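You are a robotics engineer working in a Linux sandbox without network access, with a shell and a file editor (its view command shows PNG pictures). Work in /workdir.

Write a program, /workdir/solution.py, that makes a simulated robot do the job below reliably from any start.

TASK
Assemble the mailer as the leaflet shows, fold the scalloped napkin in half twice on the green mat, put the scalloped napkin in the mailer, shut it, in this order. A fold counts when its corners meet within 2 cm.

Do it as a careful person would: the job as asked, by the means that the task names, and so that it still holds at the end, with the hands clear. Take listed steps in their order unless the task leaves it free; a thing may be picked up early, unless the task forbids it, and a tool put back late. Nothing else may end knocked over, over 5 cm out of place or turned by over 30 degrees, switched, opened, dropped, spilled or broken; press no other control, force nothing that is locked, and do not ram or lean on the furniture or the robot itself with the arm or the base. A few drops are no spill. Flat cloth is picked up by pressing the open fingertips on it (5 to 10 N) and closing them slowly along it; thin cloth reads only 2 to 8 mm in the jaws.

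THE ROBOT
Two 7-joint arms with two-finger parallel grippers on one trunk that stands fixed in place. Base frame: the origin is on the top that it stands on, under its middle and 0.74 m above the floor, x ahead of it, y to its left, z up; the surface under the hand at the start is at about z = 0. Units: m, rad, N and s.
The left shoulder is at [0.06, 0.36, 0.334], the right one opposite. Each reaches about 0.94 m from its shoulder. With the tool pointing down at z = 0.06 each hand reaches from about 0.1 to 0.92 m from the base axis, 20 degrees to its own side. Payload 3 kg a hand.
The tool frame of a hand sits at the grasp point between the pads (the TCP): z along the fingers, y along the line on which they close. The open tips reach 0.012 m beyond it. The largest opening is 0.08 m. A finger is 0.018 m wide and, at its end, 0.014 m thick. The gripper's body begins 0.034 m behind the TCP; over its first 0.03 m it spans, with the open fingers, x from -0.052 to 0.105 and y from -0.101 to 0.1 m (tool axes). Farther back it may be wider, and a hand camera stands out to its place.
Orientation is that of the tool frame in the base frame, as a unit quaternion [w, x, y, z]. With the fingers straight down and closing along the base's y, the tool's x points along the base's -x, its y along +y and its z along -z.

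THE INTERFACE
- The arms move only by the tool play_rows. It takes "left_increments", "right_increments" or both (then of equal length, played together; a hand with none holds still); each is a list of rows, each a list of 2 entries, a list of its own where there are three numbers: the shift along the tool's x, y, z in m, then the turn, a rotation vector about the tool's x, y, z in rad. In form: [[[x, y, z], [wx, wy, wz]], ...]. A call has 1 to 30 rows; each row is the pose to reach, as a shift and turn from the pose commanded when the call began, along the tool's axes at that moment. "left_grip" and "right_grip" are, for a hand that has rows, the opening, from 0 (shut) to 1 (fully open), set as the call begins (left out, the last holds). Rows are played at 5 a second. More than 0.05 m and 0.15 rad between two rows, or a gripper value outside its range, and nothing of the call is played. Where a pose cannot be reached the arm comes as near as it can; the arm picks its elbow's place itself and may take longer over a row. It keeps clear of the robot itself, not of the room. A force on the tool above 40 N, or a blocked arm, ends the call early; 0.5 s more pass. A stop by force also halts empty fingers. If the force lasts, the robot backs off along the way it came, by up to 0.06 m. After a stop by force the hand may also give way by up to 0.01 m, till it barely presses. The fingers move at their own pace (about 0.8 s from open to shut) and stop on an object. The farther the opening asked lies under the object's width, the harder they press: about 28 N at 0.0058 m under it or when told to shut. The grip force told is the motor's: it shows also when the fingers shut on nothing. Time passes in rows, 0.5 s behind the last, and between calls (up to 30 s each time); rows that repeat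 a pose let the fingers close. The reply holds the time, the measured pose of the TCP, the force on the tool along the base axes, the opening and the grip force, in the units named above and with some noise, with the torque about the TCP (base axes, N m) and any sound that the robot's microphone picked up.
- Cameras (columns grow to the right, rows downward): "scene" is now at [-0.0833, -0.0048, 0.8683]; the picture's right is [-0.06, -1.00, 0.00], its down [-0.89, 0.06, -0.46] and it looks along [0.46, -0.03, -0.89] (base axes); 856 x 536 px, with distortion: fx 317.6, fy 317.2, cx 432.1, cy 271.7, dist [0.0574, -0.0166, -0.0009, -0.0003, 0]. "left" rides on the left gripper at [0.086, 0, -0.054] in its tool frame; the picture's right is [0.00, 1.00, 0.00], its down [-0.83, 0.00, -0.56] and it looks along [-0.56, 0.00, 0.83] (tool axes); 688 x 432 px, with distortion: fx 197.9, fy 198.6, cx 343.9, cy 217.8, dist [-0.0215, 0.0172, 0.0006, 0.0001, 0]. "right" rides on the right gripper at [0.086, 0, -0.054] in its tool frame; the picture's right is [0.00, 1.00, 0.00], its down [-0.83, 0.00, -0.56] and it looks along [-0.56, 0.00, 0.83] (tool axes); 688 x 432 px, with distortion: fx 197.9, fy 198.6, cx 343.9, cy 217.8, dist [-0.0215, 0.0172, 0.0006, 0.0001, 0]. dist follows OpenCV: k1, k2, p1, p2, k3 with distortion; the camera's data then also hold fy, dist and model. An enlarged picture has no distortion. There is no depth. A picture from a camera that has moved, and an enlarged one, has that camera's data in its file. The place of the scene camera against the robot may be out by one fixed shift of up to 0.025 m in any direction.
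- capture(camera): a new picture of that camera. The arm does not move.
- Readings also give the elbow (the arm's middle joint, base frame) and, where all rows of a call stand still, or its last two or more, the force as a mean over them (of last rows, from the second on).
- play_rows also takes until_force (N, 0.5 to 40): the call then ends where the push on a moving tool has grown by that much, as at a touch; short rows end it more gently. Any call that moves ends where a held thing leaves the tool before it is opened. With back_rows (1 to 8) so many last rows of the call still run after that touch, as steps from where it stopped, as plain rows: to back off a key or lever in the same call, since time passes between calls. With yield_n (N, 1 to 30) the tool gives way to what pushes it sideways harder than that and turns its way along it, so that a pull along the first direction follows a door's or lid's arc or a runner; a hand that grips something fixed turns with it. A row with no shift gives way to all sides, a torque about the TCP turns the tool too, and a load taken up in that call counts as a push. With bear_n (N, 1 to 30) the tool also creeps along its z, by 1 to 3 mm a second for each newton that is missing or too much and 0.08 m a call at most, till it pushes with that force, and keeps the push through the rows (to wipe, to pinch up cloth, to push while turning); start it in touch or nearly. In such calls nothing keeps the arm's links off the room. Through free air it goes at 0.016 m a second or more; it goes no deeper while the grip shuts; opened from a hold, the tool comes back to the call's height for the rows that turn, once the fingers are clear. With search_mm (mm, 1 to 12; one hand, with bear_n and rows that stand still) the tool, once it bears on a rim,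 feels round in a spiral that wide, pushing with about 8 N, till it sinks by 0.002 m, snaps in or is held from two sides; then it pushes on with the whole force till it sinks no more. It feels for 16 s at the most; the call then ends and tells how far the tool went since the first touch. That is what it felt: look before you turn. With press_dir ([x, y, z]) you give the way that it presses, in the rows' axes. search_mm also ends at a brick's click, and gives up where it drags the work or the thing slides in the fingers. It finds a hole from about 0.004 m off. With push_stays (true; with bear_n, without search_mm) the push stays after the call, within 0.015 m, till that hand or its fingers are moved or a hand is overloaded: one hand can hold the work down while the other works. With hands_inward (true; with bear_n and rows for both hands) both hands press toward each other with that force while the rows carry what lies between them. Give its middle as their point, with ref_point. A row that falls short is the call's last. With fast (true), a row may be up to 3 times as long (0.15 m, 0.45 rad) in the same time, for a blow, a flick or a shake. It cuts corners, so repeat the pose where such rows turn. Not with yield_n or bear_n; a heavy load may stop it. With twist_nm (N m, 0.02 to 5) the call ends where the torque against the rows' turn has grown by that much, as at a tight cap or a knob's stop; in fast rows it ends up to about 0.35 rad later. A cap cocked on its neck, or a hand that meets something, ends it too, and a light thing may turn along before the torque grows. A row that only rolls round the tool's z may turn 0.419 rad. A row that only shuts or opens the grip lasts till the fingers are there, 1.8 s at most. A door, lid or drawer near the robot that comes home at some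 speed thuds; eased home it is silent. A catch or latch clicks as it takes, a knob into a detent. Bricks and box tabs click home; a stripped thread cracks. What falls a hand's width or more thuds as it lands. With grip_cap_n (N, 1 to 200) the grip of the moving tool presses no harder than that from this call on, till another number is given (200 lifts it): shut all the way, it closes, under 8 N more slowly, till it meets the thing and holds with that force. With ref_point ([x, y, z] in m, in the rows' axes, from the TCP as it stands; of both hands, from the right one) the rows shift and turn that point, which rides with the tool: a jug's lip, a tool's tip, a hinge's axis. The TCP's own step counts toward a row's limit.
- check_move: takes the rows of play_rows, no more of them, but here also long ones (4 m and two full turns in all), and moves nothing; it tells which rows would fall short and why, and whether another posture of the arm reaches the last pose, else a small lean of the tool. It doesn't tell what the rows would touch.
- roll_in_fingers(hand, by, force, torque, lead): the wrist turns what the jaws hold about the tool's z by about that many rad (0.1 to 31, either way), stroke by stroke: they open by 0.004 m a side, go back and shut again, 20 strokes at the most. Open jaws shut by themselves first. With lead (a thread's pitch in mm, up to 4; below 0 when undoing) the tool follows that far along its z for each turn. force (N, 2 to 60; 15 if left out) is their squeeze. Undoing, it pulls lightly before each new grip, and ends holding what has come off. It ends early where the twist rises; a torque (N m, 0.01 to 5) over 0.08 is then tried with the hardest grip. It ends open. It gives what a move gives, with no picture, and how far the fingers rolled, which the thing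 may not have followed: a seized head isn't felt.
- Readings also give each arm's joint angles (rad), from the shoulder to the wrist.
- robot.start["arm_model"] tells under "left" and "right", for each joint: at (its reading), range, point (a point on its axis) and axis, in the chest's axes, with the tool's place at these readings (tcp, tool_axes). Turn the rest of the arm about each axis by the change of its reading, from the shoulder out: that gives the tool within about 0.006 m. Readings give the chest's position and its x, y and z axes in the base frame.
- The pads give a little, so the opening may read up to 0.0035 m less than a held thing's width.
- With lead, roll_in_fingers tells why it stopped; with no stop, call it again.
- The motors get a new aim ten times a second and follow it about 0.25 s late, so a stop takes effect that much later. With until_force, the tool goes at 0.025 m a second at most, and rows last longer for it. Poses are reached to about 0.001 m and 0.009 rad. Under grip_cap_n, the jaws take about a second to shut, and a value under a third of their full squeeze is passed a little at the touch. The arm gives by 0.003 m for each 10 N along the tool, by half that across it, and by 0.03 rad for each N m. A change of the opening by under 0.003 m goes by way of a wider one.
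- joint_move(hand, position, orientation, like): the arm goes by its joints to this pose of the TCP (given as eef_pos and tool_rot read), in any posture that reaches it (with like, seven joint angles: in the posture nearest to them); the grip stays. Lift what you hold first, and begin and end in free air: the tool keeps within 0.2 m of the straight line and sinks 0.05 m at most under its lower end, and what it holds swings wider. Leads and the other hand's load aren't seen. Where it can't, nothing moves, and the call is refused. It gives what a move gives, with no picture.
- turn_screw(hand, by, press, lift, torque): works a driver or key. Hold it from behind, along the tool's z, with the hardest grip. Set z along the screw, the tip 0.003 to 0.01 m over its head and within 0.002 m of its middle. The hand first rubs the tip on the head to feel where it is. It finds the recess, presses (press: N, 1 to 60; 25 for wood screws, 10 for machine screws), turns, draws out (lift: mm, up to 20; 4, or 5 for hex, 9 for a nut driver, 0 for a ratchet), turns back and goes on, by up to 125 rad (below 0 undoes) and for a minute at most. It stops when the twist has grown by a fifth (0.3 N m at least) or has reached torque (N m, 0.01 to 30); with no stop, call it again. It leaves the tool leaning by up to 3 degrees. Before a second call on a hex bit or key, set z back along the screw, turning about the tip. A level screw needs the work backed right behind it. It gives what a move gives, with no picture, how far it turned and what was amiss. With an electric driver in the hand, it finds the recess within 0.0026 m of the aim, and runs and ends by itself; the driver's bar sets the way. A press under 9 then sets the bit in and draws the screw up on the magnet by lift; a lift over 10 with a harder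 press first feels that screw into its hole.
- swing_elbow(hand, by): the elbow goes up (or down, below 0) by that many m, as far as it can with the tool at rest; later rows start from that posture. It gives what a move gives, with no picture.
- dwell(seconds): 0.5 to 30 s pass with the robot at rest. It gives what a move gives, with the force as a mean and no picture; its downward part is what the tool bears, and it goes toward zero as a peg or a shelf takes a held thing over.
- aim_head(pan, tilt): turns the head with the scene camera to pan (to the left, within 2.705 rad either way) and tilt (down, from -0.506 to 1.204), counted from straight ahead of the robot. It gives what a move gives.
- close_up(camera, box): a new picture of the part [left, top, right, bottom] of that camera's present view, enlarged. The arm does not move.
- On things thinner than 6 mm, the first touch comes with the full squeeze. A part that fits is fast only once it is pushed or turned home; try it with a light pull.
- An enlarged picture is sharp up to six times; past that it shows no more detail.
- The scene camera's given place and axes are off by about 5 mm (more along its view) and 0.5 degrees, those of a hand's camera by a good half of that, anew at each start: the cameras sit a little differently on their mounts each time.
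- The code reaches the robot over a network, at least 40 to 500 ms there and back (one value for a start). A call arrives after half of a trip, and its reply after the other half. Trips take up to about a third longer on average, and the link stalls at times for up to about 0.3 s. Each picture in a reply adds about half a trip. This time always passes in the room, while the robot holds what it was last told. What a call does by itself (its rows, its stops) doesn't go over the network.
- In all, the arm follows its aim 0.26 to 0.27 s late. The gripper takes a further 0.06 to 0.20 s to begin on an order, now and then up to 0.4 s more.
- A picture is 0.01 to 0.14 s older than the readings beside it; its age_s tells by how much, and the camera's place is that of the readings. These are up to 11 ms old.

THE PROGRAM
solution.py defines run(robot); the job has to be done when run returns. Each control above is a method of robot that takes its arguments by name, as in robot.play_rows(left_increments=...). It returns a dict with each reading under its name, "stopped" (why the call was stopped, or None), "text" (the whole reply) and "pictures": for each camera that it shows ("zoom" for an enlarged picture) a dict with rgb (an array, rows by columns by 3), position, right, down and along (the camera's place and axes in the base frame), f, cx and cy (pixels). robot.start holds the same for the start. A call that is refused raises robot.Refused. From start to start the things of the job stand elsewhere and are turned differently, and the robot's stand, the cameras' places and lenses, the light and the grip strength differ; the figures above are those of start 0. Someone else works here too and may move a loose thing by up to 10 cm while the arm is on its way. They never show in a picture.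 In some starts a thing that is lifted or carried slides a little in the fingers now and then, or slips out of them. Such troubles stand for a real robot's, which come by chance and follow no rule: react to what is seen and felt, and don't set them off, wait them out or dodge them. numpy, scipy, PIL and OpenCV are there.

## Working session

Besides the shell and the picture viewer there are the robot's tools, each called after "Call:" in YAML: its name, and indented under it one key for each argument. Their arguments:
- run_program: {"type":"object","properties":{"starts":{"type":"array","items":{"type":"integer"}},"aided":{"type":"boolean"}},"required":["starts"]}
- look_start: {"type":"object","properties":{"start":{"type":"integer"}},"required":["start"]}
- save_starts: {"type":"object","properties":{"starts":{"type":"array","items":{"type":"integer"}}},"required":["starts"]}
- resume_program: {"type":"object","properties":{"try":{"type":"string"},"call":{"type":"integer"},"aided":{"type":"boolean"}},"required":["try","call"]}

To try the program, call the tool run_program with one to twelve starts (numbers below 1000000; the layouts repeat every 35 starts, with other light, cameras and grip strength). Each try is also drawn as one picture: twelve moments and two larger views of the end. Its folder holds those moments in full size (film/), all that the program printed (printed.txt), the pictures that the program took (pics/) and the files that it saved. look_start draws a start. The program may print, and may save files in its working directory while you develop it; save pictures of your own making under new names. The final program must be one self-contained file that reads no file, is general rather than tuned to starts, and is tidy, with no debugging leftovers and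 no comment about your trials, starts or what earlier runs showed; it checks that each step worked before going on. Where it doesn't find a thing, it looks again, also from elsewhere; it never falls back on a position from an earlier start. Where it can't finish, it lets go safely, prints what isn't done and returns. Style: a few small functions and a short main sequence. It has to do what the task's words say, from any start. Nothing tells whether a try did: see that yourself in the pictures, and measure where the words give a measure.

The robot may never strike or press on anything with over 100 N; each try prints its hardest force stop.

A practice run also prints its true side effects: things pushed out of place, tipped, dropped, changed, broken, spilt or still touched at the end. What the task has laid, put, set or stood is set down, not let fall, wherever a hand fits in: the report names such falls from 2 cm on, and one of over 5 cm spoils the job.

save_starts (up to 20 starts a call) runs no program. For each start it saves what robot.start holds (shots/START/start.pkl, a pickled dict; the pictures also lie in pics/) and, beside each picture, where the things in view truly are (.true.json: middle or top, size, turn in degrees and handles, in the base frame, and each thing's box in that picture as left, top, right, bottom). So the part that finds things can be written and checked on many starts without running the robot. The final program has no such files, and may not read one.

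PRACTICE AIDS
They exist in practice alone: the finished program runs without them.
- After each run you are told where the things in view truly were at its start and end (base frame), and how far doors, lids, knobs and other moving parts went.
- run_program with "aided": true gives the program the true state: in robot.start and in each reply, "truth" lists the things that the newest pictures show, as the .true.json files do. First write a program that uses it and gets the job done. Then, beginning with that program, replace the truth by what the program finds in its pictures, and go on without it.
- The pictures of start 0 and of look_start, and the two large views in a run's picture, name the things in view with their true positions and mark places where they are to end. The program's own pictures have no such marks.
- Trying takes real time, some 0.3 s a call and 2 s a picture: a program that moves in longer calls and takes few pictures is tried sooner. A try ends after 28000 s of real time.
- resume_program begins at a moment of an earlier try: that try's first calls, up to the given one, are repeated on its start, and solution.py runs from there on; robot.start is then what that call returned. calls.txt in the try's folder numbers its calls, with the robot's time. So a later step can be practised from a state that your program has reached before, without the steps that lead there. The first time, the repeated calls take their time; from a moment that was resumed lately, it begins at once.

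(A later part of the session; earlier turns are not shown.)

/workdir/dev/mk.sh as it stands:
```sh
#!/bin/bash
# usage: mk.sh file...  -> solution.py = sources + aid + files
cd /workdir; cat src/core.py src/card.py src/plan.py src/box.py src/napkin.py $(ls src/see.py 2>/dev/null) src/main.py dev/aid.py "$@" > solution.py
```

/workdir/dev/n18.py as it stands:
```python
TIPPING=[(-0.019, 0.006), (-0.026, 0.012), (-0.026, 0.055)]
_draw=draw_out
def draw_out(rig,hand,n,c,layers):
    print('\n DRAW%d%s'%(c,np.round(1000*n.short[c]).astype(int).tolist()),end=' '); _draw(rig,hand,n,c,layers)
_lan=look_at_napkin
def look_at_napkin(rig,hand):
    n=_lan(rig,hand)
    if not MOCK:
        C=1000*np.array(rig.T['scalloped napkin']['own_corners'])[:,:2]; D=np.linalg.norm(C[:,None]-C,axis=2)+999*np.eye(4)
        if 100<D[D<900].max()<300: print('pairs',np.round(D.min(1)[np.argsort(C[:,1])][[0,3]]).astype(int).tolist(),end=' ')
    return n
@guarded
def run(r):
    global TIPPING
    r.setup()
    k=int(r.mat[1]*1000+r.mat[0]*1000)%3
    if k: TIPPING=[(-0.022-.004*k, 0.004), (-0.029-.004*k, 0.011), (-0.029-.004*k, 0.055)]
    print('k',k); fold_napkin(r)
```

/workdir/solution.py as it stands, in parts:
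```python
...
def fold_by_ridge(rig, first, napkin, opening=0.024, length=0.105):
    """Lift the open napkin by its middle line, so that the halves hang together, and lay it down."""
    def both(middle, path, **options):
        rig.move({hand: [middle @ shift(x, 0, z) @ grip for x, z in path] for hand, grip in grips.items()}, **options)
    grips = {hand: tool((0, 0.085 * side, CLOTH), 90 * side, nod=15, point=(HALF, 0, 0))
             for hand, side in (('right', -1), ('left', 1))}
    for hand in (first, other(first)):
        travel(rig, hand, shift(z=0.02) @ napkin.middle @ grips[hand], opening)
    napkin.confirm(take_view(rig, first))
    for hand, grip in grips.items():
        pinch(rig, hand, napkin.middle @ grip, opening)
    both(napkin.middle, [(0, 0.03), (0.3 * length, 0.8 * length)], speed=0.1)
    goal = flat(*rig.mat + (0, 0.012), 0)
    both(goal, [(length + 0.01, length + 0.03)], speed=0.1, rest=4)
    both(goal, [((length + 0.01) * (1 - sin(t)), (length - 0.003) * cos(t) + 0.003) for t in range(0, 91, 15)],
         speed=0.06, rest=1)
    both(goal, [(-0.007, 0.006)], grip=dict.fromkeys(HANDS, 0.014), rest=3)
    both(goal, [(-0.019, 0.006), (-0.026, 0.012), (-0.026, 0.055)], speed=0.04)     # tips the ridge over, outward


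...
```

```bash
cd /workdir; dev/mk.sh dev/n18.py; sed -i 's/    both(goal, \[(-0.019, 0.006), (-0.026, 0.012), (-0.026, 0.055)\], speed=0.04)/    both(goal, TIPPING, speed=0.04)/' solution.py; grep -c TIPPING solution.py; python3 -c "import solution"
```

```text
4
```

Call:
run_program:
  starts: [0,1,2,4,5,7,8,10,13,20,22,26]
  aided: true

```text
start 0: the program ran to its end; ended at 162 s after 103 calls; force stops 0; side effects: none; picture: runs/076_start0/film.png
truly, at the start (base frame, m): mailer middle [0.413, -0.335, 0.002], turned 133.0 degrees; scalloped napkin middle [0.366, 0.079, 0.003], its own corners [[0.237, 0.201, 0.004], [0.243, -0.044, 0.004], [0.49, -0.039, 0.004], [0.484, 0.205, 0.004]], 100% lying open; green mat top [0.37, 0.08, 0.003], turned -90.0 degrees; mailer inside top [0.41, -0.338, 0.003], turned 133.0 degrees; mailer leaflet middle [0.647, 0.063, 0.133], turned -90.0 degrees; mailer left outer wall middle [0.497, -0.425, 0.002], turned to 0.0 degrees (shut 90.0, open 0.0); mailer front wall middle [0.494, -0.26, 0.002], turned to 0.0 degrees (shut 90.0, open 0.0); mailer back wall middle [0.332, -0.41, 0.002], turned to -0.0 degrees (shut 90.0, open 0.0); mailer left wall top middle [0.515, -0.445, 0.002], turned to 0.0 degrees (shut 90.0, open 0.0); mailer right outer wall middle [0.33, -0.245, 0.002], turned to 0.0 degrees (shut 90.0, open 0.0); mailer left inner wall middle [0.534, -0.464, 0.002], turned to 0.0 degrees (shut 90.0, open 0.0); mailer left front ear middle [0.584, -0.358, 0.002], turned to -0.0 degrees (shut 90.0, open 0.0); mailer left back ear middle [0.425, -0.507, 0.002], turned to 0.0 degrees (shut 90.0, open 0.0); mailer right wall top middle [0.311, -0.225, 0.002], turned to 0.0 degrees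 (shut 90.0, open 0.0); mailer right front ear middle [0.402, -0.163, 0.002], turned to -0.0 degrees (shut 90.0, open 0.0); mailer right back ear middle [0.242, -0.312, 0.002], turned to 0.0 degrees (shut 90.0, open 0.0)
truly, at the end (base frame, m): mailer middle [0.413, -0.335, 0.002], turned 133.0 degrees; scalloped napkin middle [0.416, -0.001, 0.008], its own corners [[0.463, -0.063, 0.01], [0.476, -0.056, 0.004], [0.473, -0.064, 0.005], [0.465, -0.066, 0.008]], 25% lying open; green mat top [0.37, 0.08, 0.003], turned -90.0 degrees; mailer inside top [0.41, -0.338, 0.003], turned 133.0 degrees; round seal middle [0.437, 0.375, 0.05], turned -90.0 degrees; mailer leaflet middle [0.647, 0.063, 0.133], turned -90.0 degrees; seal block middle [0.465, 0.375, 0.025], turned -90.0 degrees; mailer right front ear middle [0.402, -0.163, 0.002], turned to -0.0 degrees (shut 90.0, open 0.0); teal hemmed napkin middle [0.294, 0.386, 0.002], its own corners [[0.229, 0.443, 0.001], [0.228, 0.438, 0.002], [0.233, 0.439, 0.003], [0.234, 0.441, 0.003]], 27% lying open; purple hemmed napkin middle [0.454, 0.531, 0.002], its own corners [[0.391, 0.591, 0.001], [0.39, 0.585, 0.002], [0.395, 0.586, 0.003], [0.396, 0.588, 0.003]], 27% lying open; mailer right inner wall middle [0.293, -0.206, 0.002], turned to 0.0 degrees (shut 90.0, open 0.0); green hemmed napkin middle [0.289, 0.546, 0.002], its own corners [[0.231, 0.61, 0.001], [0.229, 0.604, 0.002], [0.234, 0.605, 0.003], [0.235, 0.607, 0.003]], 27% lying open; mailer right wall top middle [0.311, -0.225, 0.002], turned to 0.0 degrees (shut 90.0, open 0.0); mailer right outer wall middle [0.33, -0.245, 0.002], turned to 0.0 degrees (shut 90.0, open 0.0); mailer front wall middle [0.494, -0.26, 0.002], turned to 0.0 degrees (shut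 90.0, open 0.0)
truly, parts that move: mailer left outer wall turns from 90 (shut) to 0 (open) degrees: 0 at the start, 0 to 0 on the way, 0 at the end; mailer front wall turns from 90 (shut) to 0 (open) degrees: 0 at the start, 0 to 0 on the way, 0 at the end; mailer back wall turns from 90 (shut) to 0 (open) degrees: -0 at the start, -0 to -0 on the way, -0 at the end; mailer left wall top turns from 90 (shut) to 0 (open) degrees: 0 at the start, 0 to 0 on the way, 0 at the end; mailer right outer wall turns from 90 (shut) to 0 (open) degrees: 0 at the start, 0 to 0 on the way, 0 at the end; mailer left inner wall turns from 90 (shut) to 0 (open) degrees: 0 at the start, 0 to 0 on the way, 0 at the end; mailer left front ear turns from 90 (shut) to 0 (open) degrees: -0 at the start, -0 to -0 on the way, -0 at the end; mailer left back ear turns from 90 (shut) to 0 (open) degrees: 0 at the start, 0 to 0 on the way, 0 at the end
k 0
#6 size[252,250] spread[2,1] lag-2 yaw2  span 349 c0 rw2.0 lw1.8 #47 size[116,256] spread[1,6] lag-1 yaw-0  span 250 pairs [8, 5] c2 rw2.6 #69 R [[88,-129,21],[100,-133,4],[98,-140,5],[89,-140,13]] span 22
#87 size[121,138] spread[7,9] lag2 yaw-10 [[-12,-1],[1,8],[0,-1],[-8,-4]] span 15 
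 DRAW0[7, -2] #103 size[120,137] spread[6,6] lag1 yaw-7 [[-10,-1],[2,8],[0,-1],[-8,-4]] span 15 stops

start 1: the program ran to its end; ended at 140 s after 97 calls; force stops 0; side effects: none; picture: runs/076_start1/film.png
truly, at the start (base frame, m): mailer middle [0.314, -0.428, 0.002], turned 114.0 degrees; scalloped napkin middle [0.366, 0.029, 0.003], its own corners [[0.238, 0.151, 0.004], [0.244, -0.094, 0.004], [0.49, -0.089, 0.004], [0.484, 0.155, 0.004]], 100% lying open; green mat top [0.37, 0.03, 0.003], turned -90.0 degrees; mailer inside top [0.31, -0.429, 0.003], turned 114.0 degrees; mailer leaflet middle [0.628, 0.073, 0.133], turned -91.0 degrees; mailer front wall middle [0.415, -0.384, 0.002], turned to 0.0 degrees (shut 90.0, open 0.0); mailer right outer wall middle [0.265, -0.316, 0.002], turned to 0.0 degrees (shut 90.0, open 0.0); mailer right front ear middle [0.361, -0.261, 0.002], turned to -0.0 degrees (shut 90.0, open 0.0); mailer left outer wall middle [0.363, -0.54, 0.002], turned to 0.0 degrees (shut 90.0, open 0.0); mailer right wall top middle [0.254, -0.29, 0.002], turned to 0.0 degrees (shut 90.0, open 0.0); mailer left front ear middle [0.468, -0.507, 0.002], turned to -0.0 degrees (shut 90.0, open 0.0); mailer back wall middle [0.213, -0.472, 0.002], turned to -0.0 degrees (shut 90.0, open 0.0); mailer left wall top middle [0.374, -0.565, 0.002], turned to 0.0 degrees (shut 90.0, open 0.0); mailer right inner wall middle [0.243, -0.266, 0.002], turned to 0.0 degrees (shut 90.0, open 0.0); mailer left inner wall middle [0.385, -0.59, 0.002], turned to 0.0 degrees (shut 90.0, open 0.0); mailer right back ear middle [0.16, -0.349, 0.002], turned to 0.0 degrees (shut 90.0, open 0.0)
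truly, at the end (base frame, m): mailer middle [0.314, -0.428, 0.002], turned 114.0 degrees; scalloped napkin middle [0.405, -0.039, 0.007], its own corners [[0.462, -0.103, 0.009], [0.459, -0.099, 0.004], [0.455, -0.105, 0.005], [0.457, -0.106, 0.007]], 26% lying open; green mat top [0.37, 0.03, 0.003], turned -90.0 degrees; mailer inside top [0.31, -0.429, 0.003], turned 114.0 degrees; round seal middle [0.437, 0.325, 0.05], turned -90.0 degrees; mailer leaflet middle [0.628, 0.073, 0.133], turned -91.0 degrees; seal block middle [0.465, 0.325, 0.025], turned -90.0 degrees; teal hemmed napkin middle [0.294, 0.336, 0.002], its own corners [[0.229, 0.393, 0.001], [0.228, 0.388, 0.002], [0.233, 0.389, 0.003], [0.234, 0.391, 0.003]], 27% lying open; mailer right front ear middle [0.361, -0.261, 0.002], turned to -0.0 degrees (shut 90.0, open 0.0); purple hemmed napkin middle [0.454, 0.481, 0.002], its own corners [[0.391, 0.541, 0.001], [0.39, 0.535, 0.002], [0.395, 0.536, 0.003], [0.396, 0.538, 0.003]], 27% lying open; green hemmed napkin middle [0.289, 0.496, 0.002], its own corners [[0.231, 0.56, 0.001], [0.229, 0.554, 0.002], [0.234, 0.555, 0.003], [0.235, 0.557, 0.003]], 27% lying open; mailer right inner wall middle [0.243, -0.266, 0.002], turned to 0.0 degrees (shut 90.0, open 0.0); mailer right wall top middle [0.254, -0.29, 0.002], turned to 0.0 degrees (shut 90.0, open 0.0); mailer right outer wall middle [0.265, -0.316, 0.002], turned to 0.0 degrees (shut 90.0, open 0.0)
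truly, parts that move: mailer front wall turns from 90 (shut) to 0 (open) degrees: 0 at the start, 0 to 0 on the way, 0 at the end; mailer right outer wall turns from 90 (shut) to 0 (open) degrees: 0 at the start, 0 to 0 on the way, 0 at the end; mailer right front ear turns from 90 (shut) to 0 (open) degrees: -0 at the start, -0 to -0 on the way, -0 at the end; mailer left outer wall turns from 90 (shut) to 0 (open) degrees: 0 at the start, 0 to 0 on the way, 0 at the end; mailer right wall top turns from 90 (shut) to 0 (open) degrees: 0 at the start, 0 to 0 on the way, 0 at the end; mailer left front ear turns from 90 (shut) to 0 (open) degrees: -0 at the start, -0 to -0 on the way, -0 at the end; mailer back wall turns from 90 (shut) to 0 (open) degrees: -0 at the start, -0 to -0 on the way, -0 at the end; mailer left wall top turns from 90 (shut) to 0 (open) degrees: 0 at the start, 0 to 0 on the way, 0 at the end
k 1
#5 size[245,244] spread[4,3] lag0 yaw1  span 348 c0 rw1.9 lw1.8 #44 size[122,249] spread[6,18] lag16 yaw-5  span 249 pairs [4, 21] 
 DRAW1[19, -4] #57 size[122,249] spread[2,6] lag4 yaw-5  span 245 pairs [0, 4] c2 rw2.7 #79 R [[89,-127,24],[87,-131,4],[82,-138,5],[84,-137,12]] span 23
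#97 size[125,131] spread[3,1] lag1 yaw-6 [[-2,4],[-5,8],[-9,2],[-7,1]] span 7 stops

start 2: the program ran to its end; ended at 188 s after 114 calls; force stops 0; side effects: none; picture: runs/076_start2/film.png
truly, at the start (base frame, m): mailer middle [0.329, -0.228, 0.002], turned 70.0 degrees; scalloped napkin middle [0.366, 0.179, 0.003], its own corners [[0.238, 0.3, 0.004], [0.243, 0.056, 0.004], [0.49, 0.06, 0.004], [0.484, 0.305, 0.004]], 100% lying open; green mat top [0.37, 0.18, 0.003], turned -90.0 degrees; mailer inside top [0.325, -0.227, 0.003], turned 70.0 degrees; mailer leaflet middle [0.628, 0.223, 0.133], turned -88.0 degrees; mailer front wall middle [0.433, -0.266, 0.002], turned to 0.0 degrees (shut 90.0, open 0.0); mailer left front ear middle [0.385, -0.391, 0.002], turned to -0.0 degrees (shut 90.0, open 0.0); mailer right front ear middle [0.478, -0.14, 0.002], turned to -0.0 degrees (shut 90.0, open 0.0); mailer left outer wall middle [0.287, -0.343, 0.002], turned to 0.0 degrees (shut 90.0, open 0.0); mailer right outer wall middle [0.371, -0.113, 0.002], turned to 0.0 degrees (shut 90.0, open 0.0); mailer left wall top middle [0.277, -0.369, 0.002], turned to 0.0 degrees (shut 90.0, open 0.0); mailer right wall top middle [0.381, -0.087, 0.002], turned to 0.0 degrees (shut 90.0, open 0.0); mailer left inner wall middle [0.268, -0.394, 0.002], turned to 0.0 degrees (shut 90.0, open 0.0); round seal middle [0.437, 0.475, 0.05], turned -90.0 degrees; mailer right inner wall middle [0.39, -0.062, 0.002], turned to 0.0 degrees (shut 90.0, open 0.0); seal block middle [0.465, 0.475, 0.025], turned -90.0 degrees
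truly, at the end (base frame, m): mailer middle [0.329, -0.228, 0.002], turned 70.0 degrees; scalloped napkin middle [0.426, 0.115, 0.007], its own corners [[0.49, 0.064, 0.007], [0.494, 0.065, 0.004], [0.483, 0.054, 0.005], [0.488, 0.063, 0.006]], 27% lying open; green mat top [0.37, 0.18, 0.003], turned -90.0 degrees; mailer inside top [0.325, -0.227, 0.003], turned 70.0 degrees; round seal middle [0.437, 0.475, 0.05], turned -90.0 degrees; mailer leaflet middle [0.628, 0.223, 0.133], turned -88.0 degrees; seal block middle [0.465, 0.475, 0.025], turned -90.0 degrees; mailer right inner wall middle [0.39, -0.062, 0.002], turned to 0.0 degrees (shut 90.0, open 0.0); teal hemmed napkin middle [0.295, 0.485, 0.002], its own corners [[0.229, 0.543, 0.001], [0.228, 0.538, 0.002], [0.233, 0.538, 0.003], [0.234, 0.541, 0.003]], 27% lying open; mailer right back ear middle [0.273, -0.065, 0.002], turned to 0.0 degrees (shut 90.0, open 0.0); mailer right wall top middle [0.381, -0.087, 0.002], turned to 0.0 degrees (shut 90.0, open 0.0); mailer right outer wall middle [0.371, -0.113, 0.002], turned to 0.0 degrees (shut 90.0, open 0.0); purple hemmed napkin middle [0.455, 0.63, 0.002], its own corners [[0.391, 0.691, 0.001], [0.39, 0.685, 0.002], [0.395, 0.686, 0.003], [0.396, 0.688, 0.003]], 27% lying open; green hemmed napkin middle [0.29, 0.646, 0.002], its own corners [[0.231, 0.71, 0.001], [0.229, 0.704, 0.002], [0.234, 0.705, 0.003], [0.235, 0.707, 0.003]], 27% lying open; mailer right lid wing middle [0.154, -0.052, 0.002], turned to 0.0 degrees (shut 90.0, open 0.0); mailer right front ear middle [0.478, -0.14, 0.002], turned to -0.0 degrees (shut 90.0, open 0.0)
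truly, parts that move: mailer front wall turns from 90 (shut) to 0 (open) degrees: 0 at the start, 0 to 0 on the way, 0 at the end; mailer left front ear turns from 90 (shut) to 0 (open) degrees: -0 at the start, -0 to -0 on the way, -0 at the end; mailer right front ear turns from 90 (shut) to 0 (open) degrees: -0 at the start, -0 to -0 on the way, -0 at the end; mailer left outer wall turns from 90 (shut) to 0 (open) degrees: 0 at the start, 0 to 0 on the way, 0 at the end; mailer right outer wall turns from 90 (shut) to 0 (open) degrees: 0 at the start, 0 to 0 on the way, 0 at the end; mailer left wall top turns from 90 (shut) to 0 (open) degrees: 0 at the start, 0 to 0 on the way, 0 at the end; mailer right wall top turns from 90 (shut) to 0 (open) degrees: 0 at the start, 0 to 0 on the way, 0 at the end; mailer left inner wall turns from 90 (shut) to 0 (open) degrees: 0 at the start, 0 to 0 on the way, 0 at the end
k 1
#5 size[248,246] spread[3,3] lag-1 yaw2  span 348 c0 rw1.6 lw1.8 #46 size[121,251] spread[11,9] lag-11 yaw-0  span 253 pairs [16, 9] 
 DRAW0[12, 8] #60 size[124,251] spread[13,8] lag-11 yaw4  span 251 pairs [16, 7] 
 DRAW0[13, 11] #73 size[124,251] spread[3,7] lag1 yaw5  span 250 pairs [15, 6] c3 rw3.1 #96 R [[118,-115,17],[122,-116,4],[111,-127,5],[116,-118,12]] span 18
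#114 size[130,127] spread[4,-3] lag-3 yaw4 [[-4,3],[0,4],[-12,-7],[-6,2]] span 16 stops

start 4: the program ran to its end; ended at 142 s after 97 calls; force stops 0; side effects: none; picture: runs/076_start4/film.png
truly, at the start (base frame, m): mailer middle [0.274, -0.28, 0.002], turned -156.0 degrees; scalloped napkin middle [0.316, 0.129, 0.003], its own corners [[0.187, 0.251, 0.004], [0.193, 0.006, 0.004], [0.44, 0.011, 0.004], [0.434, 0.255, 0.004]], 100% lying open; green mat top [0.32, 0.13, 0.003], turned -90.0 degrees; mailer inside top [0.275, -0.283, 0.003], turned -156.0 degrees; mailer leaflet middle [0.594, 0.118, 0.133], turned -89.0 degrees; mailer left lid wing middle [0.46, -0.443, 0.002], turned to 0.0 degrees (shut 90.0, open 0.0); mailer left back ear middle [0.44, -0.325, 0.002], turned to 0.0 degrees (shut 90.0, open 0.0); mailer left inner wall middle [0.435, -0.208, 0.002], turned to 0.0 degrees (shut 90.0, open 0.0); mailer left wall top middle [0.411, -0.219, 0.002], turned to 0.0 degrees (shut 90.0, open 0.0); mailer lid middle [0.362, -0.48, 0.002], turned to 0.0 degrees (shut 90.0, open 0.0); mailer left outer wall middle [0.386, -0.23, 0.002], turned to 0.0 degrees (shut 90.0, open 0.0); mailer back wall middle [0.318, -0.381, 0.002], turned to -0.0 degrees (shut 90.0, open 0.0); mailer tuck flap middle [0.405, -0.577, 0.002], turned to 0.0 degrees (shut 90.0, open 0.0); mailer left front ear middle [0.352, -0.125, 0.002], turned to -0.0 degrees (shut 90.0, open 0.0); mailer right lid wing middle [0.269, -0.528, 0.002], turned to 0.0 degrees (shut 90.0, open 0.0)
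truly, at the end (base frame, m): mailer middle [0.274, -0.28, 0.002], turned -156.0 degrees; scalloped napkin middle [0.361, 0.059, 0.008], its own corners [[0.414, 0.001, 0.009], [0.422, 0.002, 0.004], [0.415, -0.009, 0.005], [0.418, 0.001, 0.007]], 27% lying open; green mat top [0.32, 0.13, 0.003], turned -90.0 degrees; mailer inside top [0.275, -0.283, 0.003], turned -156.0 degrees; round seal middle [0.387, 0.425, 0.05], turned -90.0 degrees; seal block middle [0.415, 0.425, 0.025], turned -90.0 degrees; mailer leaflet middle [0.594, 0.118, 0.133], turned -89.0 degrees; mailer left front ear middle [0.352, -0.125, 0.002], turned to -0.0 degrees (shut 90.0, open 0.0); teal hemmed napkin middle [0.244, 0.436, 0.002], its own corners [[0.179, 0.493, 0.001], [0.178, 0.488, 0.002], [0.183, 0.489, 0.003], [0.184, 0.491, 0.003]], 27% lying open; purple hemmed napkin middle [0.404, 0.581, 0.002], its own corners [[0.341, 0.641, 0.001], [0.34, 0.635, 0.002], [0.345, 0.636, 0.003], [0.345, 0.638, 0.003]], 27% lying open; mailer front wall middle [0.229, -0.179, 0.002], turned to 0.0 degrees (shut 90.0, open 0.0); green hemmed napkin middle [0.239, 0.596, 0.002], its own corners [[0.181, 0.66, 0.001], [0.179, 0.654, 0.002], [0.184, 0.655, 0.003], [0.185, 0.657, 0.003]], 27% lying open; mailer left inner wall middle [0.435, -0.208, 0.002], turned to 0.0 degrees (shut 90.0, open 0.0); mailer left wall top middle [0.411, -0.219, 0.002], turned to 0.0 degrees (shut 90.0, open 0.0); mailer left outer wall middle [0.386, -0.23, 0.002], turned to 0.0 degrees (shut 90.0, open 0.0)
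truly, parts that move: mailer left lid wing turns from 90 (shut) to 0 (open) degrees: 0 at the start, 0 to 0 on the way, 0 at the end; mailer left back ear turns from 90 (shut) to 0 (open) degrees: 0 at the start, 0 to 0 on the way, 0 at the end; mailer left inner wall turns from 90 (shut) to 0 (open) degrees: 0 at the start, 0 to 0 on the way, 0 at the end; mailer left wall top turns from 90 (shut) to 0 (open) degrees: 0 at the start, 0 to 0 on the way, 0 at the end; mailer lid turns from 90 (shut) to 0 (open) degrees: 0 at the start, 0 to 0 on the way, 0 at the end; mailer left outer wall turns from 90 (shut) to 0 (open) degrees: 0 at the start, 0 to 0 on the way, 0 at the end; mailer back wall turns from 90 (shut) to 0 (open) degrees: -0 at the start, -0 to -0 on the way, -0 at the end; mailer tuck flap turns from 90 (shut) to 0 (open) degrees: 0 at the start, 0 to 0 on the way, 0 at the end
k 0
#5 size[245,243] spread[1,0] lag-3 yaw2  span 349 c0 rw1.5 lw1.6 #43 size[115,248] spread[1,3] lag-5 yaw1  span 251 pairs [8, 6] c0 rw2.9 #66 R [[96,-114,21],[102,-124,4],[95,-135,5],[99,-119,10]] span 26
#84 size[119,138] spread[13,3] lag6 yaw-5 [[3,11],[9,6],[3,-5],[6,11]] span 16 
 DRAW0[-4, -15] #97 size[120,138] spread[6,6] lag7 yaw-7 [[1,5],[9,7],[3,-5],[5,5]] span 13 stops

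start 5: the program ran to its end; ended at 190 s after 126 calls; force stops 0; side effects: none; picture: runs/076_start5/film.png
truly, at the start (base frame, m): mailer middle [0.286, -0.244, 0.002], turned -179.0 degrees; scalloped napkin middle [0.366, 0.129, 0.003], its own corners [[0.238, 0.25, 0.004], [0.243, 0.006, 0.004], [0.49, 0.01, 0.004], [0.484, 0.255, 0.004]], 100% lying open; green mat top [0.37, 0.13, 0.003], turned -90.0 degrees; mailer inside top [0.286, -0.248, 0.003], turned -179.0 degrees; mailer leaflet middle [0.64, 0.131, 0.133], turned -88.0 degrees; mailer left back ear middle [0.422, -0.35, 0.002], turned to 0.0 degrees (shut 90.0, open 0.0); mailer left lid wing middle [0.396, -0.466, 0.002], turned to 0.0 degrees (shut 90.0, open 0.0); mailer left inner wall middle [0.463, -0.24, 0.002], turned to 0.0 degrees (shut 90.0, open 0.0); mailer left wall top middle [0.436, -0.24, 0.002], turned to 0.0 degrees (shut 90.0, open 0.0); mailer left outer wall middle [0.409, -0.241, 0.002], turned to 0.0 degrees (shut 90.0, open 0.0); mailer back wall middle [0.289, -0.355, 0.002], turned to -0.0 degrees (shut 90.0, open 0.0); round seal middle [0.437, 0.425, 0.05], turned -90.0 degrees; mailer lid middle [0.291, -0.463, 0.002], turned to 0.0 degrees (shut 90.0, open 0.0); seal block middle [0.465, 0.425, 0.025], turned -90.0 degrees; mailer left front ear middle [0.417, -0.132, 0.002], turned to -0.0 degrees (shut 90.0, open 0.0); mailer tuck flap middle [0.293, -0.569, 0.002], turned to 0.0 degrees (shut 90.0, open 0.0)
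truly, at the end (base frame, m): mailer middle [0.286, -0.244, 0.002], turned -179.0 degrees; scalloped napkin middle [0.415, 0.059, 0.007], its own corners [[0.474, -0.003, 0.009], [0.464, -0.005, 0.004], [0.464, -0.003, 0.005], [0.464, -0.011, 0.008]], 26% lying open; green mat top [0.37, 0.13, 0.003], turned -90.0 degrees; mailer inside top [0.286, -0.248, 0.003], turned -179.0 degrees; round seal middle [0.437, 0.425, 0.05], turned -90.0 degrees; mailer leaflet middle [0.64, 0.131, 0.133], turned -88.0 degrees; seal block middle [0.465, 0.425, 0.025], turned -90.0 degrees; teal hemmed napkin middle [0.295, 0.435, 0.002], its own corners [[0.229, 0.493, 0.001], [0.228, 0.488, 0.002], [0.233, 0.488, 0.003], [0.234, 0.491, 0.003]], 27% lying open; mailer left front ear middle [0.417, -0.132, 0.002], turned to -0.0 degrees (shut 90.0, open 0.0); mailer front wall middle [0.284, -0.134, 0.002], turned to 0.0 degrees (shut 90.0, open 0.0); purple hemmed napkin middle [0.455, 0.58, 0.002], its own corners [[0.391, 0.641, 0.001], [0.39, 0.635, 0.002], [0.395, 0.636, 0.003], [0.396, 0.638, 0.003]], 27% lying open; green hemmed napkin middle [0.29, 0.596, 0.002], its own corners [[0.231, 0.66, 0.001], [0.229, 0.654, 0.002], [0.234, 0.655, 0.003], [0.235, 0.657, 0.003]], 27% lying open; mailer right front ear middle [0.15, -0.138, 0.002], turned to -0.0 degrees (shut 90.0, open 0.0); mailer left outer wall middle [0.409, -0.241, 0.002], turned to 0.0 degrees (shut 90.0, open 0.0); mailer left wall top middle [0.436, -0.24, 0.002], turned to 0.0 degrees (shut 90.0, open 0.0); mailer left inner wall middle [0.463, -0.24, 0.002], turned to 0.0 degrees (shut 90.0, open 0.0)
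truly, parts that move: mailer left back ear turns from 90 (shut) to 0 (open) degrees: 0 at the start, 0 to 0 on the way, 0 at the end; mailer left lid wing turns from 90 (shut) to 0 (open) degrees: 0 at the start, 0 to 0 on the way, 0 at the end; mailer left inner wall turns from 90 (shut) to 0 (open) degrees: 0 at the start, 0 to 0 on the way, 0 at the end; mailer left wall top turns from 90 (shut) to 0 (open) degrees: 0 at the start, 0 to 0 on the way, 0 at the end; mailer left outer wall turns from 90 (shut) to 0 (open) degrees: 0 at the start, 0 to 0 on the way, 0 at the end; mailer back wall turns from 90 (shut) to 0 (open) degrees: -0 at the start, -0 to -0 on the way, -0 at the end; mailer lid turns from 90 (shut) to 0 (open) degrees: 0 at the start, 0 to 0 on the way, 0 at the end; mailer left front ear turns from 90 (shut) to 0 (open) degrees: -0 at the start, -0 to -0 on the way, -0 at the end
k 2
#3 size[253,252] spread[3,3] lag0 yaw2  span 348 c0 rw1.6 lw1.8 #42 size[124,254] spread[4,14] lag14 yaw1  span 250 pairs [5, 18] 
 DRAW1[15, -2] #57 size[125,257] spread[4,15] lag16 yaw-3  span 249 pairs [5, 17] 
 DRAW1[16, -5] #70 size[124,256] spread[3,10] lag10 yaw-7  span 247 pairs [3, 12] 
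 DRAW1[11, -5] #83 size[123,256] spread[2,8] lag8 yaw-9  span 246 pairs [2, 10] c2 rw2.5 #107 R [[102,-127,24],[90,-138,4],[91,-137,5],[90,-141,18]] span 26
#126 size[136,134] spread[3,8] lag6 yaw-8 [[-2,5],[-12,2],[-12,4],[-11,-4]] span 13 stops

start 7: the program ran to its end; ended at 223 s after 166 calls; force stops 0; side effects: none; picture: runs/076_start7/film.png
truly, at the start (base frame, m): mailer middle [0.352, -0.278, 0.002], turned 118.0 degrees; scalloped napkin middle [0.316, 0.129, 0.003], its own corners [[0.187, 0.251, 0.004], [0.193, 0.006, 0.004], [0.44, 0.011, 0.004], [0.434, 0.255, 0.004]], 100% lying open; green mat top [0.32, 0.13, 0.003], turned -90.0 degrees; mailer inside top [0.348, -0.28, 0.003], turned 118.0 degrees; mailer leaflet middle [0.582, 0.169, 0.133], turned -87.0 degrees; mailer left front ear middle [0.511, -0.345, 0.002], turned to -0.0 degrees (shut 90.0, open 0.0); mailer left outer wall middle [0.41, -0.386, 0.002], turned to 0.0 degrees (shut 90.0, open 0.0); mailer left wall top middle [0.422, -0.41, 0.002], turned to 0.0 degrees (shut 90.0, open 0.0); mailer left inner wall middle [0.435, -0.434, 0.002], turned to 0.0 degrees (shut 90.0, open 0.0); mailer front wall middle [0.449, -0.226, 0.002], turned to 0.0 degrees (shut 90.0, open 0.0); mailer left back ear middle [0.318, -0.447, 0.002], turned to 0.0 degrees (shut 90.0, open 0.0); mailer back wall middle [0.254, -0.33, 0.002], turned to -0.0 degrees (shut 90.0, open 0.0); mailer right front ear middle [0.386, -0.108, 0.002], turned to -0.0 degrees (shut 90.0, open 0.0); mailer right outer wall middle [0.295, -0.17, 0.002], turned to 0.0 degrees (shut 90.0, open 0.0); round seal middle [0.387, 0.425, 0.05], turned -90.0 degrees; seal block middle [0.415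, 0.425, 0.025], turned -90.0 degrees
truly, at the end (base frame, m): mailer middle [0.352, -0.278, 0.002], turned 118.0 degrees; scalloped napkin middle [0.36, 0.051, 0.008], its own corners [[0.4, -0.016, 0.014], [0.41, -0.008, 0.004], [0.385, -0.018, 0.004], [0.392, -0.031, 0.004]], 27% lying open; green mat top [0.32, 0.13, 0.003], turned -90.0 degrees; mailer inside top [0.348, -0.28, 0.003], turned 118.0 degrees; round seal middle [0.387, 0.425, 0.05], turned -90.0 degrees; mailer leaflet middle [0.582, 0.169, 0.133], turned -87.0 degrees; seal block middle [0.415, 0.425, 0.025], turned -90.0 degrees; mailer right front ear middle [0.386, -0.108, 0.002], turned to -0.0 degrees (shut 90.0, open 0.0); mailer right inner wall middle [0.269, -0.122, 0.002], turned to 0.0 degrees (shut 90.0, open 0.0); teal hemmed napkin middle [0.244, 0.436, 0.002], its own corners [[0.179, 0.493, 0.001], [0.178, 0.488, 0.002], [0.183, 0.489, 0.003], [0.184, 0.491, 0.003]], 27% lying open; mailer right wall top middle [0.282, -0.146, 0.002], turned to 0.0 degrees (shut 90.0, open 0.0); purple hemmed napkin middle [0.404, 0.581, 0.002], its own corners [[0.341, 0.641, 0.001], [0.34, 0.635, 0.002], [0.345, 0.636, 0.003], [0.345, 0.638, 0.003]], 27% lying open; mailer right outer wall middle [0.295, -0.17, 0.002], turned to 0.0 degrees (shut 90.0, open 0.0); green hemmed napkin middle [0.239, 0.596, 0.002], its own corners [[0.181, 0.66, 0.001], [0.179, 0.654, 0.002], [0.184, 0.655, 0.003], [0.185, 0.657, 0.003]], 27% lying open; mailer right back ear middle [0.193, -0.211, 0.002], turned to 0.0 degrees (shut 90.0, open 0.0); mailer front wall middle [0.449, -0.226, 0.002], turned to 0.0 degrees (shut 90.0, open 0.0)
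truly, parts that move: mailer left front ear turns from 90 (shut) to 0 (open) degrees: -0 at the start, -0 to -0 on the way, -0 at the end; mailer left outer wall turns from 90 (shut) to 0 (open) degrees: 0 at the start, 0 to 0 on the way, 0 at the end; mailer left wall top turns from 90 (shut) to 0 (open) degrees: 0 at the start, 0 to 0 on the way, 0 at the end; mailer left inner wall turns from 90 (shut) to 0 (open) degrees: 0 at the start, 0 to 0 on the way, 0 at the end; mailer front wall turns from 90 (shut) to 0 (open) degrees: 0 at the start, 0 to 0 on the way, 0 at the end; mailer left back ear turns from 90 (shut) to 0 (open) degrees: 0 at the start, 0 to 0 on the way, 0 at the end; mailer back wall turns from 90 (shut) to 0 (open) degrees: -0 at the start, -0 to -0 on the way, -0 at the end; mailer right front ear turns from 90 (shut) to 0 (open) degrees: -0 at the start, -0 to -0 on the way, -0 at the end
k 0
#5 size[251,250] spread[3,4] lag1 yaw2  span 349 c0 rw1.7 lw1.7 #53 size[127,257] spread[19,25] lag8 yaw-1  span 248 pairs [19, 28] 
 DRAW1[26, -1] #66 size[126,261] spread[18,25] lag8 yaw-7  span 248 pairs [17, 25] 
 DRAW1[26, -5] #81 size[117,258] spread[12,13] lag1 yaw-11  span 246 pairs [12, 13] 
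 DRAW1[13, -2] #95 size[120,256] spread[11,13] lag-2 yaw-13  span 247 pairs [12, 6] c2 rw3.1 #118 R [[97,-72,24],[94,-132,4],[80,-137,5],[86,-121,29]] span 70
#137 size[133,143] spread[10,4] lag12 yaw-20 [[-13,22],[-2,15],[-13,5],[-4,2]] span 21 
 DRAW0[-11, -8] #152 size[131,137] spread[11,2] lag-2 yaw-19 [[-14,16],[-4,21],[-23,3],[-15,-2]] span 26 
 DRAW0[3, -10] #166 size[127,147] spread[9,2] lag8 yaw-24 [[-3,17],[3,28],[-15,9],[-4,0]] span 29 stops

start 8: the program ran to its end; ended at 162 s after 101 calls; force stops 0; side effects: none; picture: runs/076_start8/film.png
truly, at the start (base frame, m): mailer middle [0.394, -0.209, 0.002], turned 87.0 degrees; scalloped napkin middle [0.366, 0.229, 0.003], its own corners [[0.237, 0.351, 0.004], [0.243, 0.106, 0.004], [0.49, 0.111, 0.004], [0.484, 0.355, 0.004]], 100% lying open; green mat top [0.37, 0.23, 0.003], turned -90.0 degrees; mailer inside top [0.39, -0.209, 0.003], turned 87.0 degrees; mailer leaflet middle [0.631, 0.242, 0.133], turned -88.0 degrees; mailer front wall middle [0.505, -0.215, 0.002], turned to 0.0 degrees (shut 90.0, open 0.0); mailer left front ear middle [0.497, -0.349, 0.002], turned to -0.0 degrees (shut 90.0, open 0.0); mailer left outer wall middle [0.388, -0.331, 0.002], turned to 0.0 degrees (shut 90.0, open 0.0); mailer right front ear middle [0.511, -0.081, 0.002], turned to -0.0 degrees (shut 90.0, open 0.0); mailer left wall top middle [0.387, -0.359, 0.002], turned to 0.0 degrees (shut 90.0, open 0.0); mailer left inner wall middle [0.385, -0.386, 0.002], turned to 0.0 degrees (shut 90.0, open 0.0); mailer right outer wall middle [0.401, -0.087, 0.002], turned to 0.0 degrees (shut 90.0, open 0.0); mailer right wall top middle [0.402, -0.059, 0.002], turned to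 0.0 degrees (shut 90.0, open 0.0); mailer back wall middle [0.284, -0.203, 0.002], turned to -0.0 degrees (shut 90.0, open 0.0); mailer right inner wall middle [0.404, -0.033, 0.002], turned to 0.0 degrees (shut 90.0, open 0.0); round seal middle [0.437, 0.525, 0.05], turned -90.0 degrees
truly, at the end (base frame, m): mailer middle [0.394, -0.209, 0.002], turned 87.0 degrees; scalloped napkin middle [0.413, 0.172, 0.007], its own corners [[0.475, 0.115, 0.008], [0.47, 0.116, 0.004], [0.471, 0.115, 0.005], [0.473, 0.11, 0.006]], 26% lying open; green mat top [0.37, 0.23, 0.003], turned -90.0 degrees; mailer inside top [0.39, -0.209, 0.003], turned 87.0 degrees; mailer leaflet middle [0.631, 0.242, 0.133], turned -88.0 degrees; mailer left outer wall middle [0.388, -0.331, 0.002], turned to 0.0 degrees (shut 90.0, open 0.0); mailer left wall top middle [0.387, -0.359, 0.002], turned to 0.0 degrees (shut 90.0, open 0.0); mailer left inner wall middle [0.385, -0.386, 0.002], turned to 0.0 degrees (shut 90.0, open 0.0); mailer left front ear middle [0.497, -0.349, 0.002], turned to -0.0 degrees (shut 90.0, open 0.0); mailer front wall middle [0.505, -0.215, 0.002], turned to 0.0 degrees (shut 90.0, open 0.0); mailer right inner wall middle [0.404, -0.033, 0.002], turned to 0.0 degrees (shut 90.0, open 0.0); mailer left back ear middle [0.278, -0.337, 0.002], turned to 0.0 degrees (shut 90.0, open 0.0); round seal middle [0.437, 0.525, 0.05], turned -90.0 degrees; mailer back wall middle [0.284, -0.203, 0.002], turned to -0.0 degrees (shut 90.0, open 0.0); mailer right wall top middle [0.402, -0.059, 0.002], turned to 0.0 degrees (shut 90.0, open 0.0); seal block middle [0.465, 0.525, 0.025], turned -90.0 degrees
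truly, parts that move: mailer front wall turns from 90 (shut) to 0 (open) degrees: 0 at the start, 0 to 0 on the way, 0 at the end; mailer left front ear turns from 90 (shut) to 0 (open) degrees: -0 at the start, -0 to -0 on the way, -0 at the end; mailer left outer wall turns from 90 (shut) to 0 (open) degrees: 0 at the start, 0 to 0 on the way, 0 at the end; mailer right front ear turns from 90 (shut) to 0 (open) degrees: -0 at the start, -0 to -0 on the way, -0 at the end; mailer left wall top turns from 90 (shut) to 0 (open) degrees: 0 at the start, 0 to 0 on the way, 0 at the end; mailer left inner wall turns from 90 (shut) to 0 (open) degrees: 0 at the start, 0 to 0 on the way, 0 at the end; mailer right outer wall turns from 90 (shut) to 0 (open) degrees: 0 at the start, 0 to 0 on the way, 0 at the end; mailer right wall top turns from 90 (shut) to 0 (open) degrees: 0 at the start, 0 to 0 on the way, 0 at the end
k 0
#3 size[245,243] spread[2,2] lag-2 yaw2  span 349 c0 rw1.6 lw1.5 #44 size[120,245] spread[1,2] lag3 yaw0  span 246 pairs [1, 4] c21 lw2.9 #68 R [[106,-107,20],[101,-112,4],[103,-112,5],[103,-115,15]] span 17
#86 size[127,131] spread[7,4] lag10 yaw-4 [[8,6],[1,3],[2,2],[5,-2]] span 9 
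 DRAW0[-6, -8] #101 size[126,130] spread[3,5] lag7 yaw-5 [[5,2],[0,3],[1,2],[4,-3]] span 7 stops

start 10: the program ran to its end; ended at 198 s after 128 calls; force stops 0; side effects: none; picture: runs/076_start10/film.png
truly, at the start (base frame, m): mailer middle [0.39, -0.248, 0.002], turned 137.0 degrees; scalloped napkin middle [0.366, 0.179, 0.003], its own corners [[0.237, 0.301, 0.004], [0.243, 0.056, 0.004], [0.49, 0.061, 0.004], [0.484, 0.305, 0.004]], 100% lying open; green mat top [0.37, 0.18, 0.003], turned -90.0 degrees; mailer inside top [0.388, -0.251, 0.003], turned 137.0 degrees; mailer leaflet middle [0.634, 0.227, 0.133], turned -87.0 degrees; mailer left outer wall middle [0.479, -0.332, 0.002], turned to 0.0 degrees (shut 90.0, open 0.0); mailer left wall top middle [0.499, -0.351, 0.002], turned to 0.0 degrees (shut 90.0, open 0.0); mailer left inner wall middle [0.519, -0.37, 0.002], turned to 0.0 degrees (shut 90.0, open 0.0); mailer left front ear middle [0.563, -0.261, 0.002], turned to -0.0 degrees (shut 90.0, open 0.0); mailer front wall middle [0.466, -0.168, 0.002], turned to 0.0 degrees (shut 90.0, open 0.0); mailer left back ear middle [0.412, -0.42, 0.002], turned to 0.0 degrees (shut 90.0, open 0.0); mailer back wall middle [0.314, -0.329, 0.002], turned to -0.0 degrees (shut 90.0, open 0.0); mailer right outer wall middle [0.301, -0.164, 0.002], turned to 0.0 degrees (shut 90.0, open 0.0); seal block middle [0.465, 0.475, 0.025], turned -90.0 degrees; round seal middle [0.437, 0.475, 0.05], turned -90.0 degrees; mailer right front ear middle [0.368, -0.077, 0.002], turned to -0.0 degrees (shut 90.0, open 0.0)
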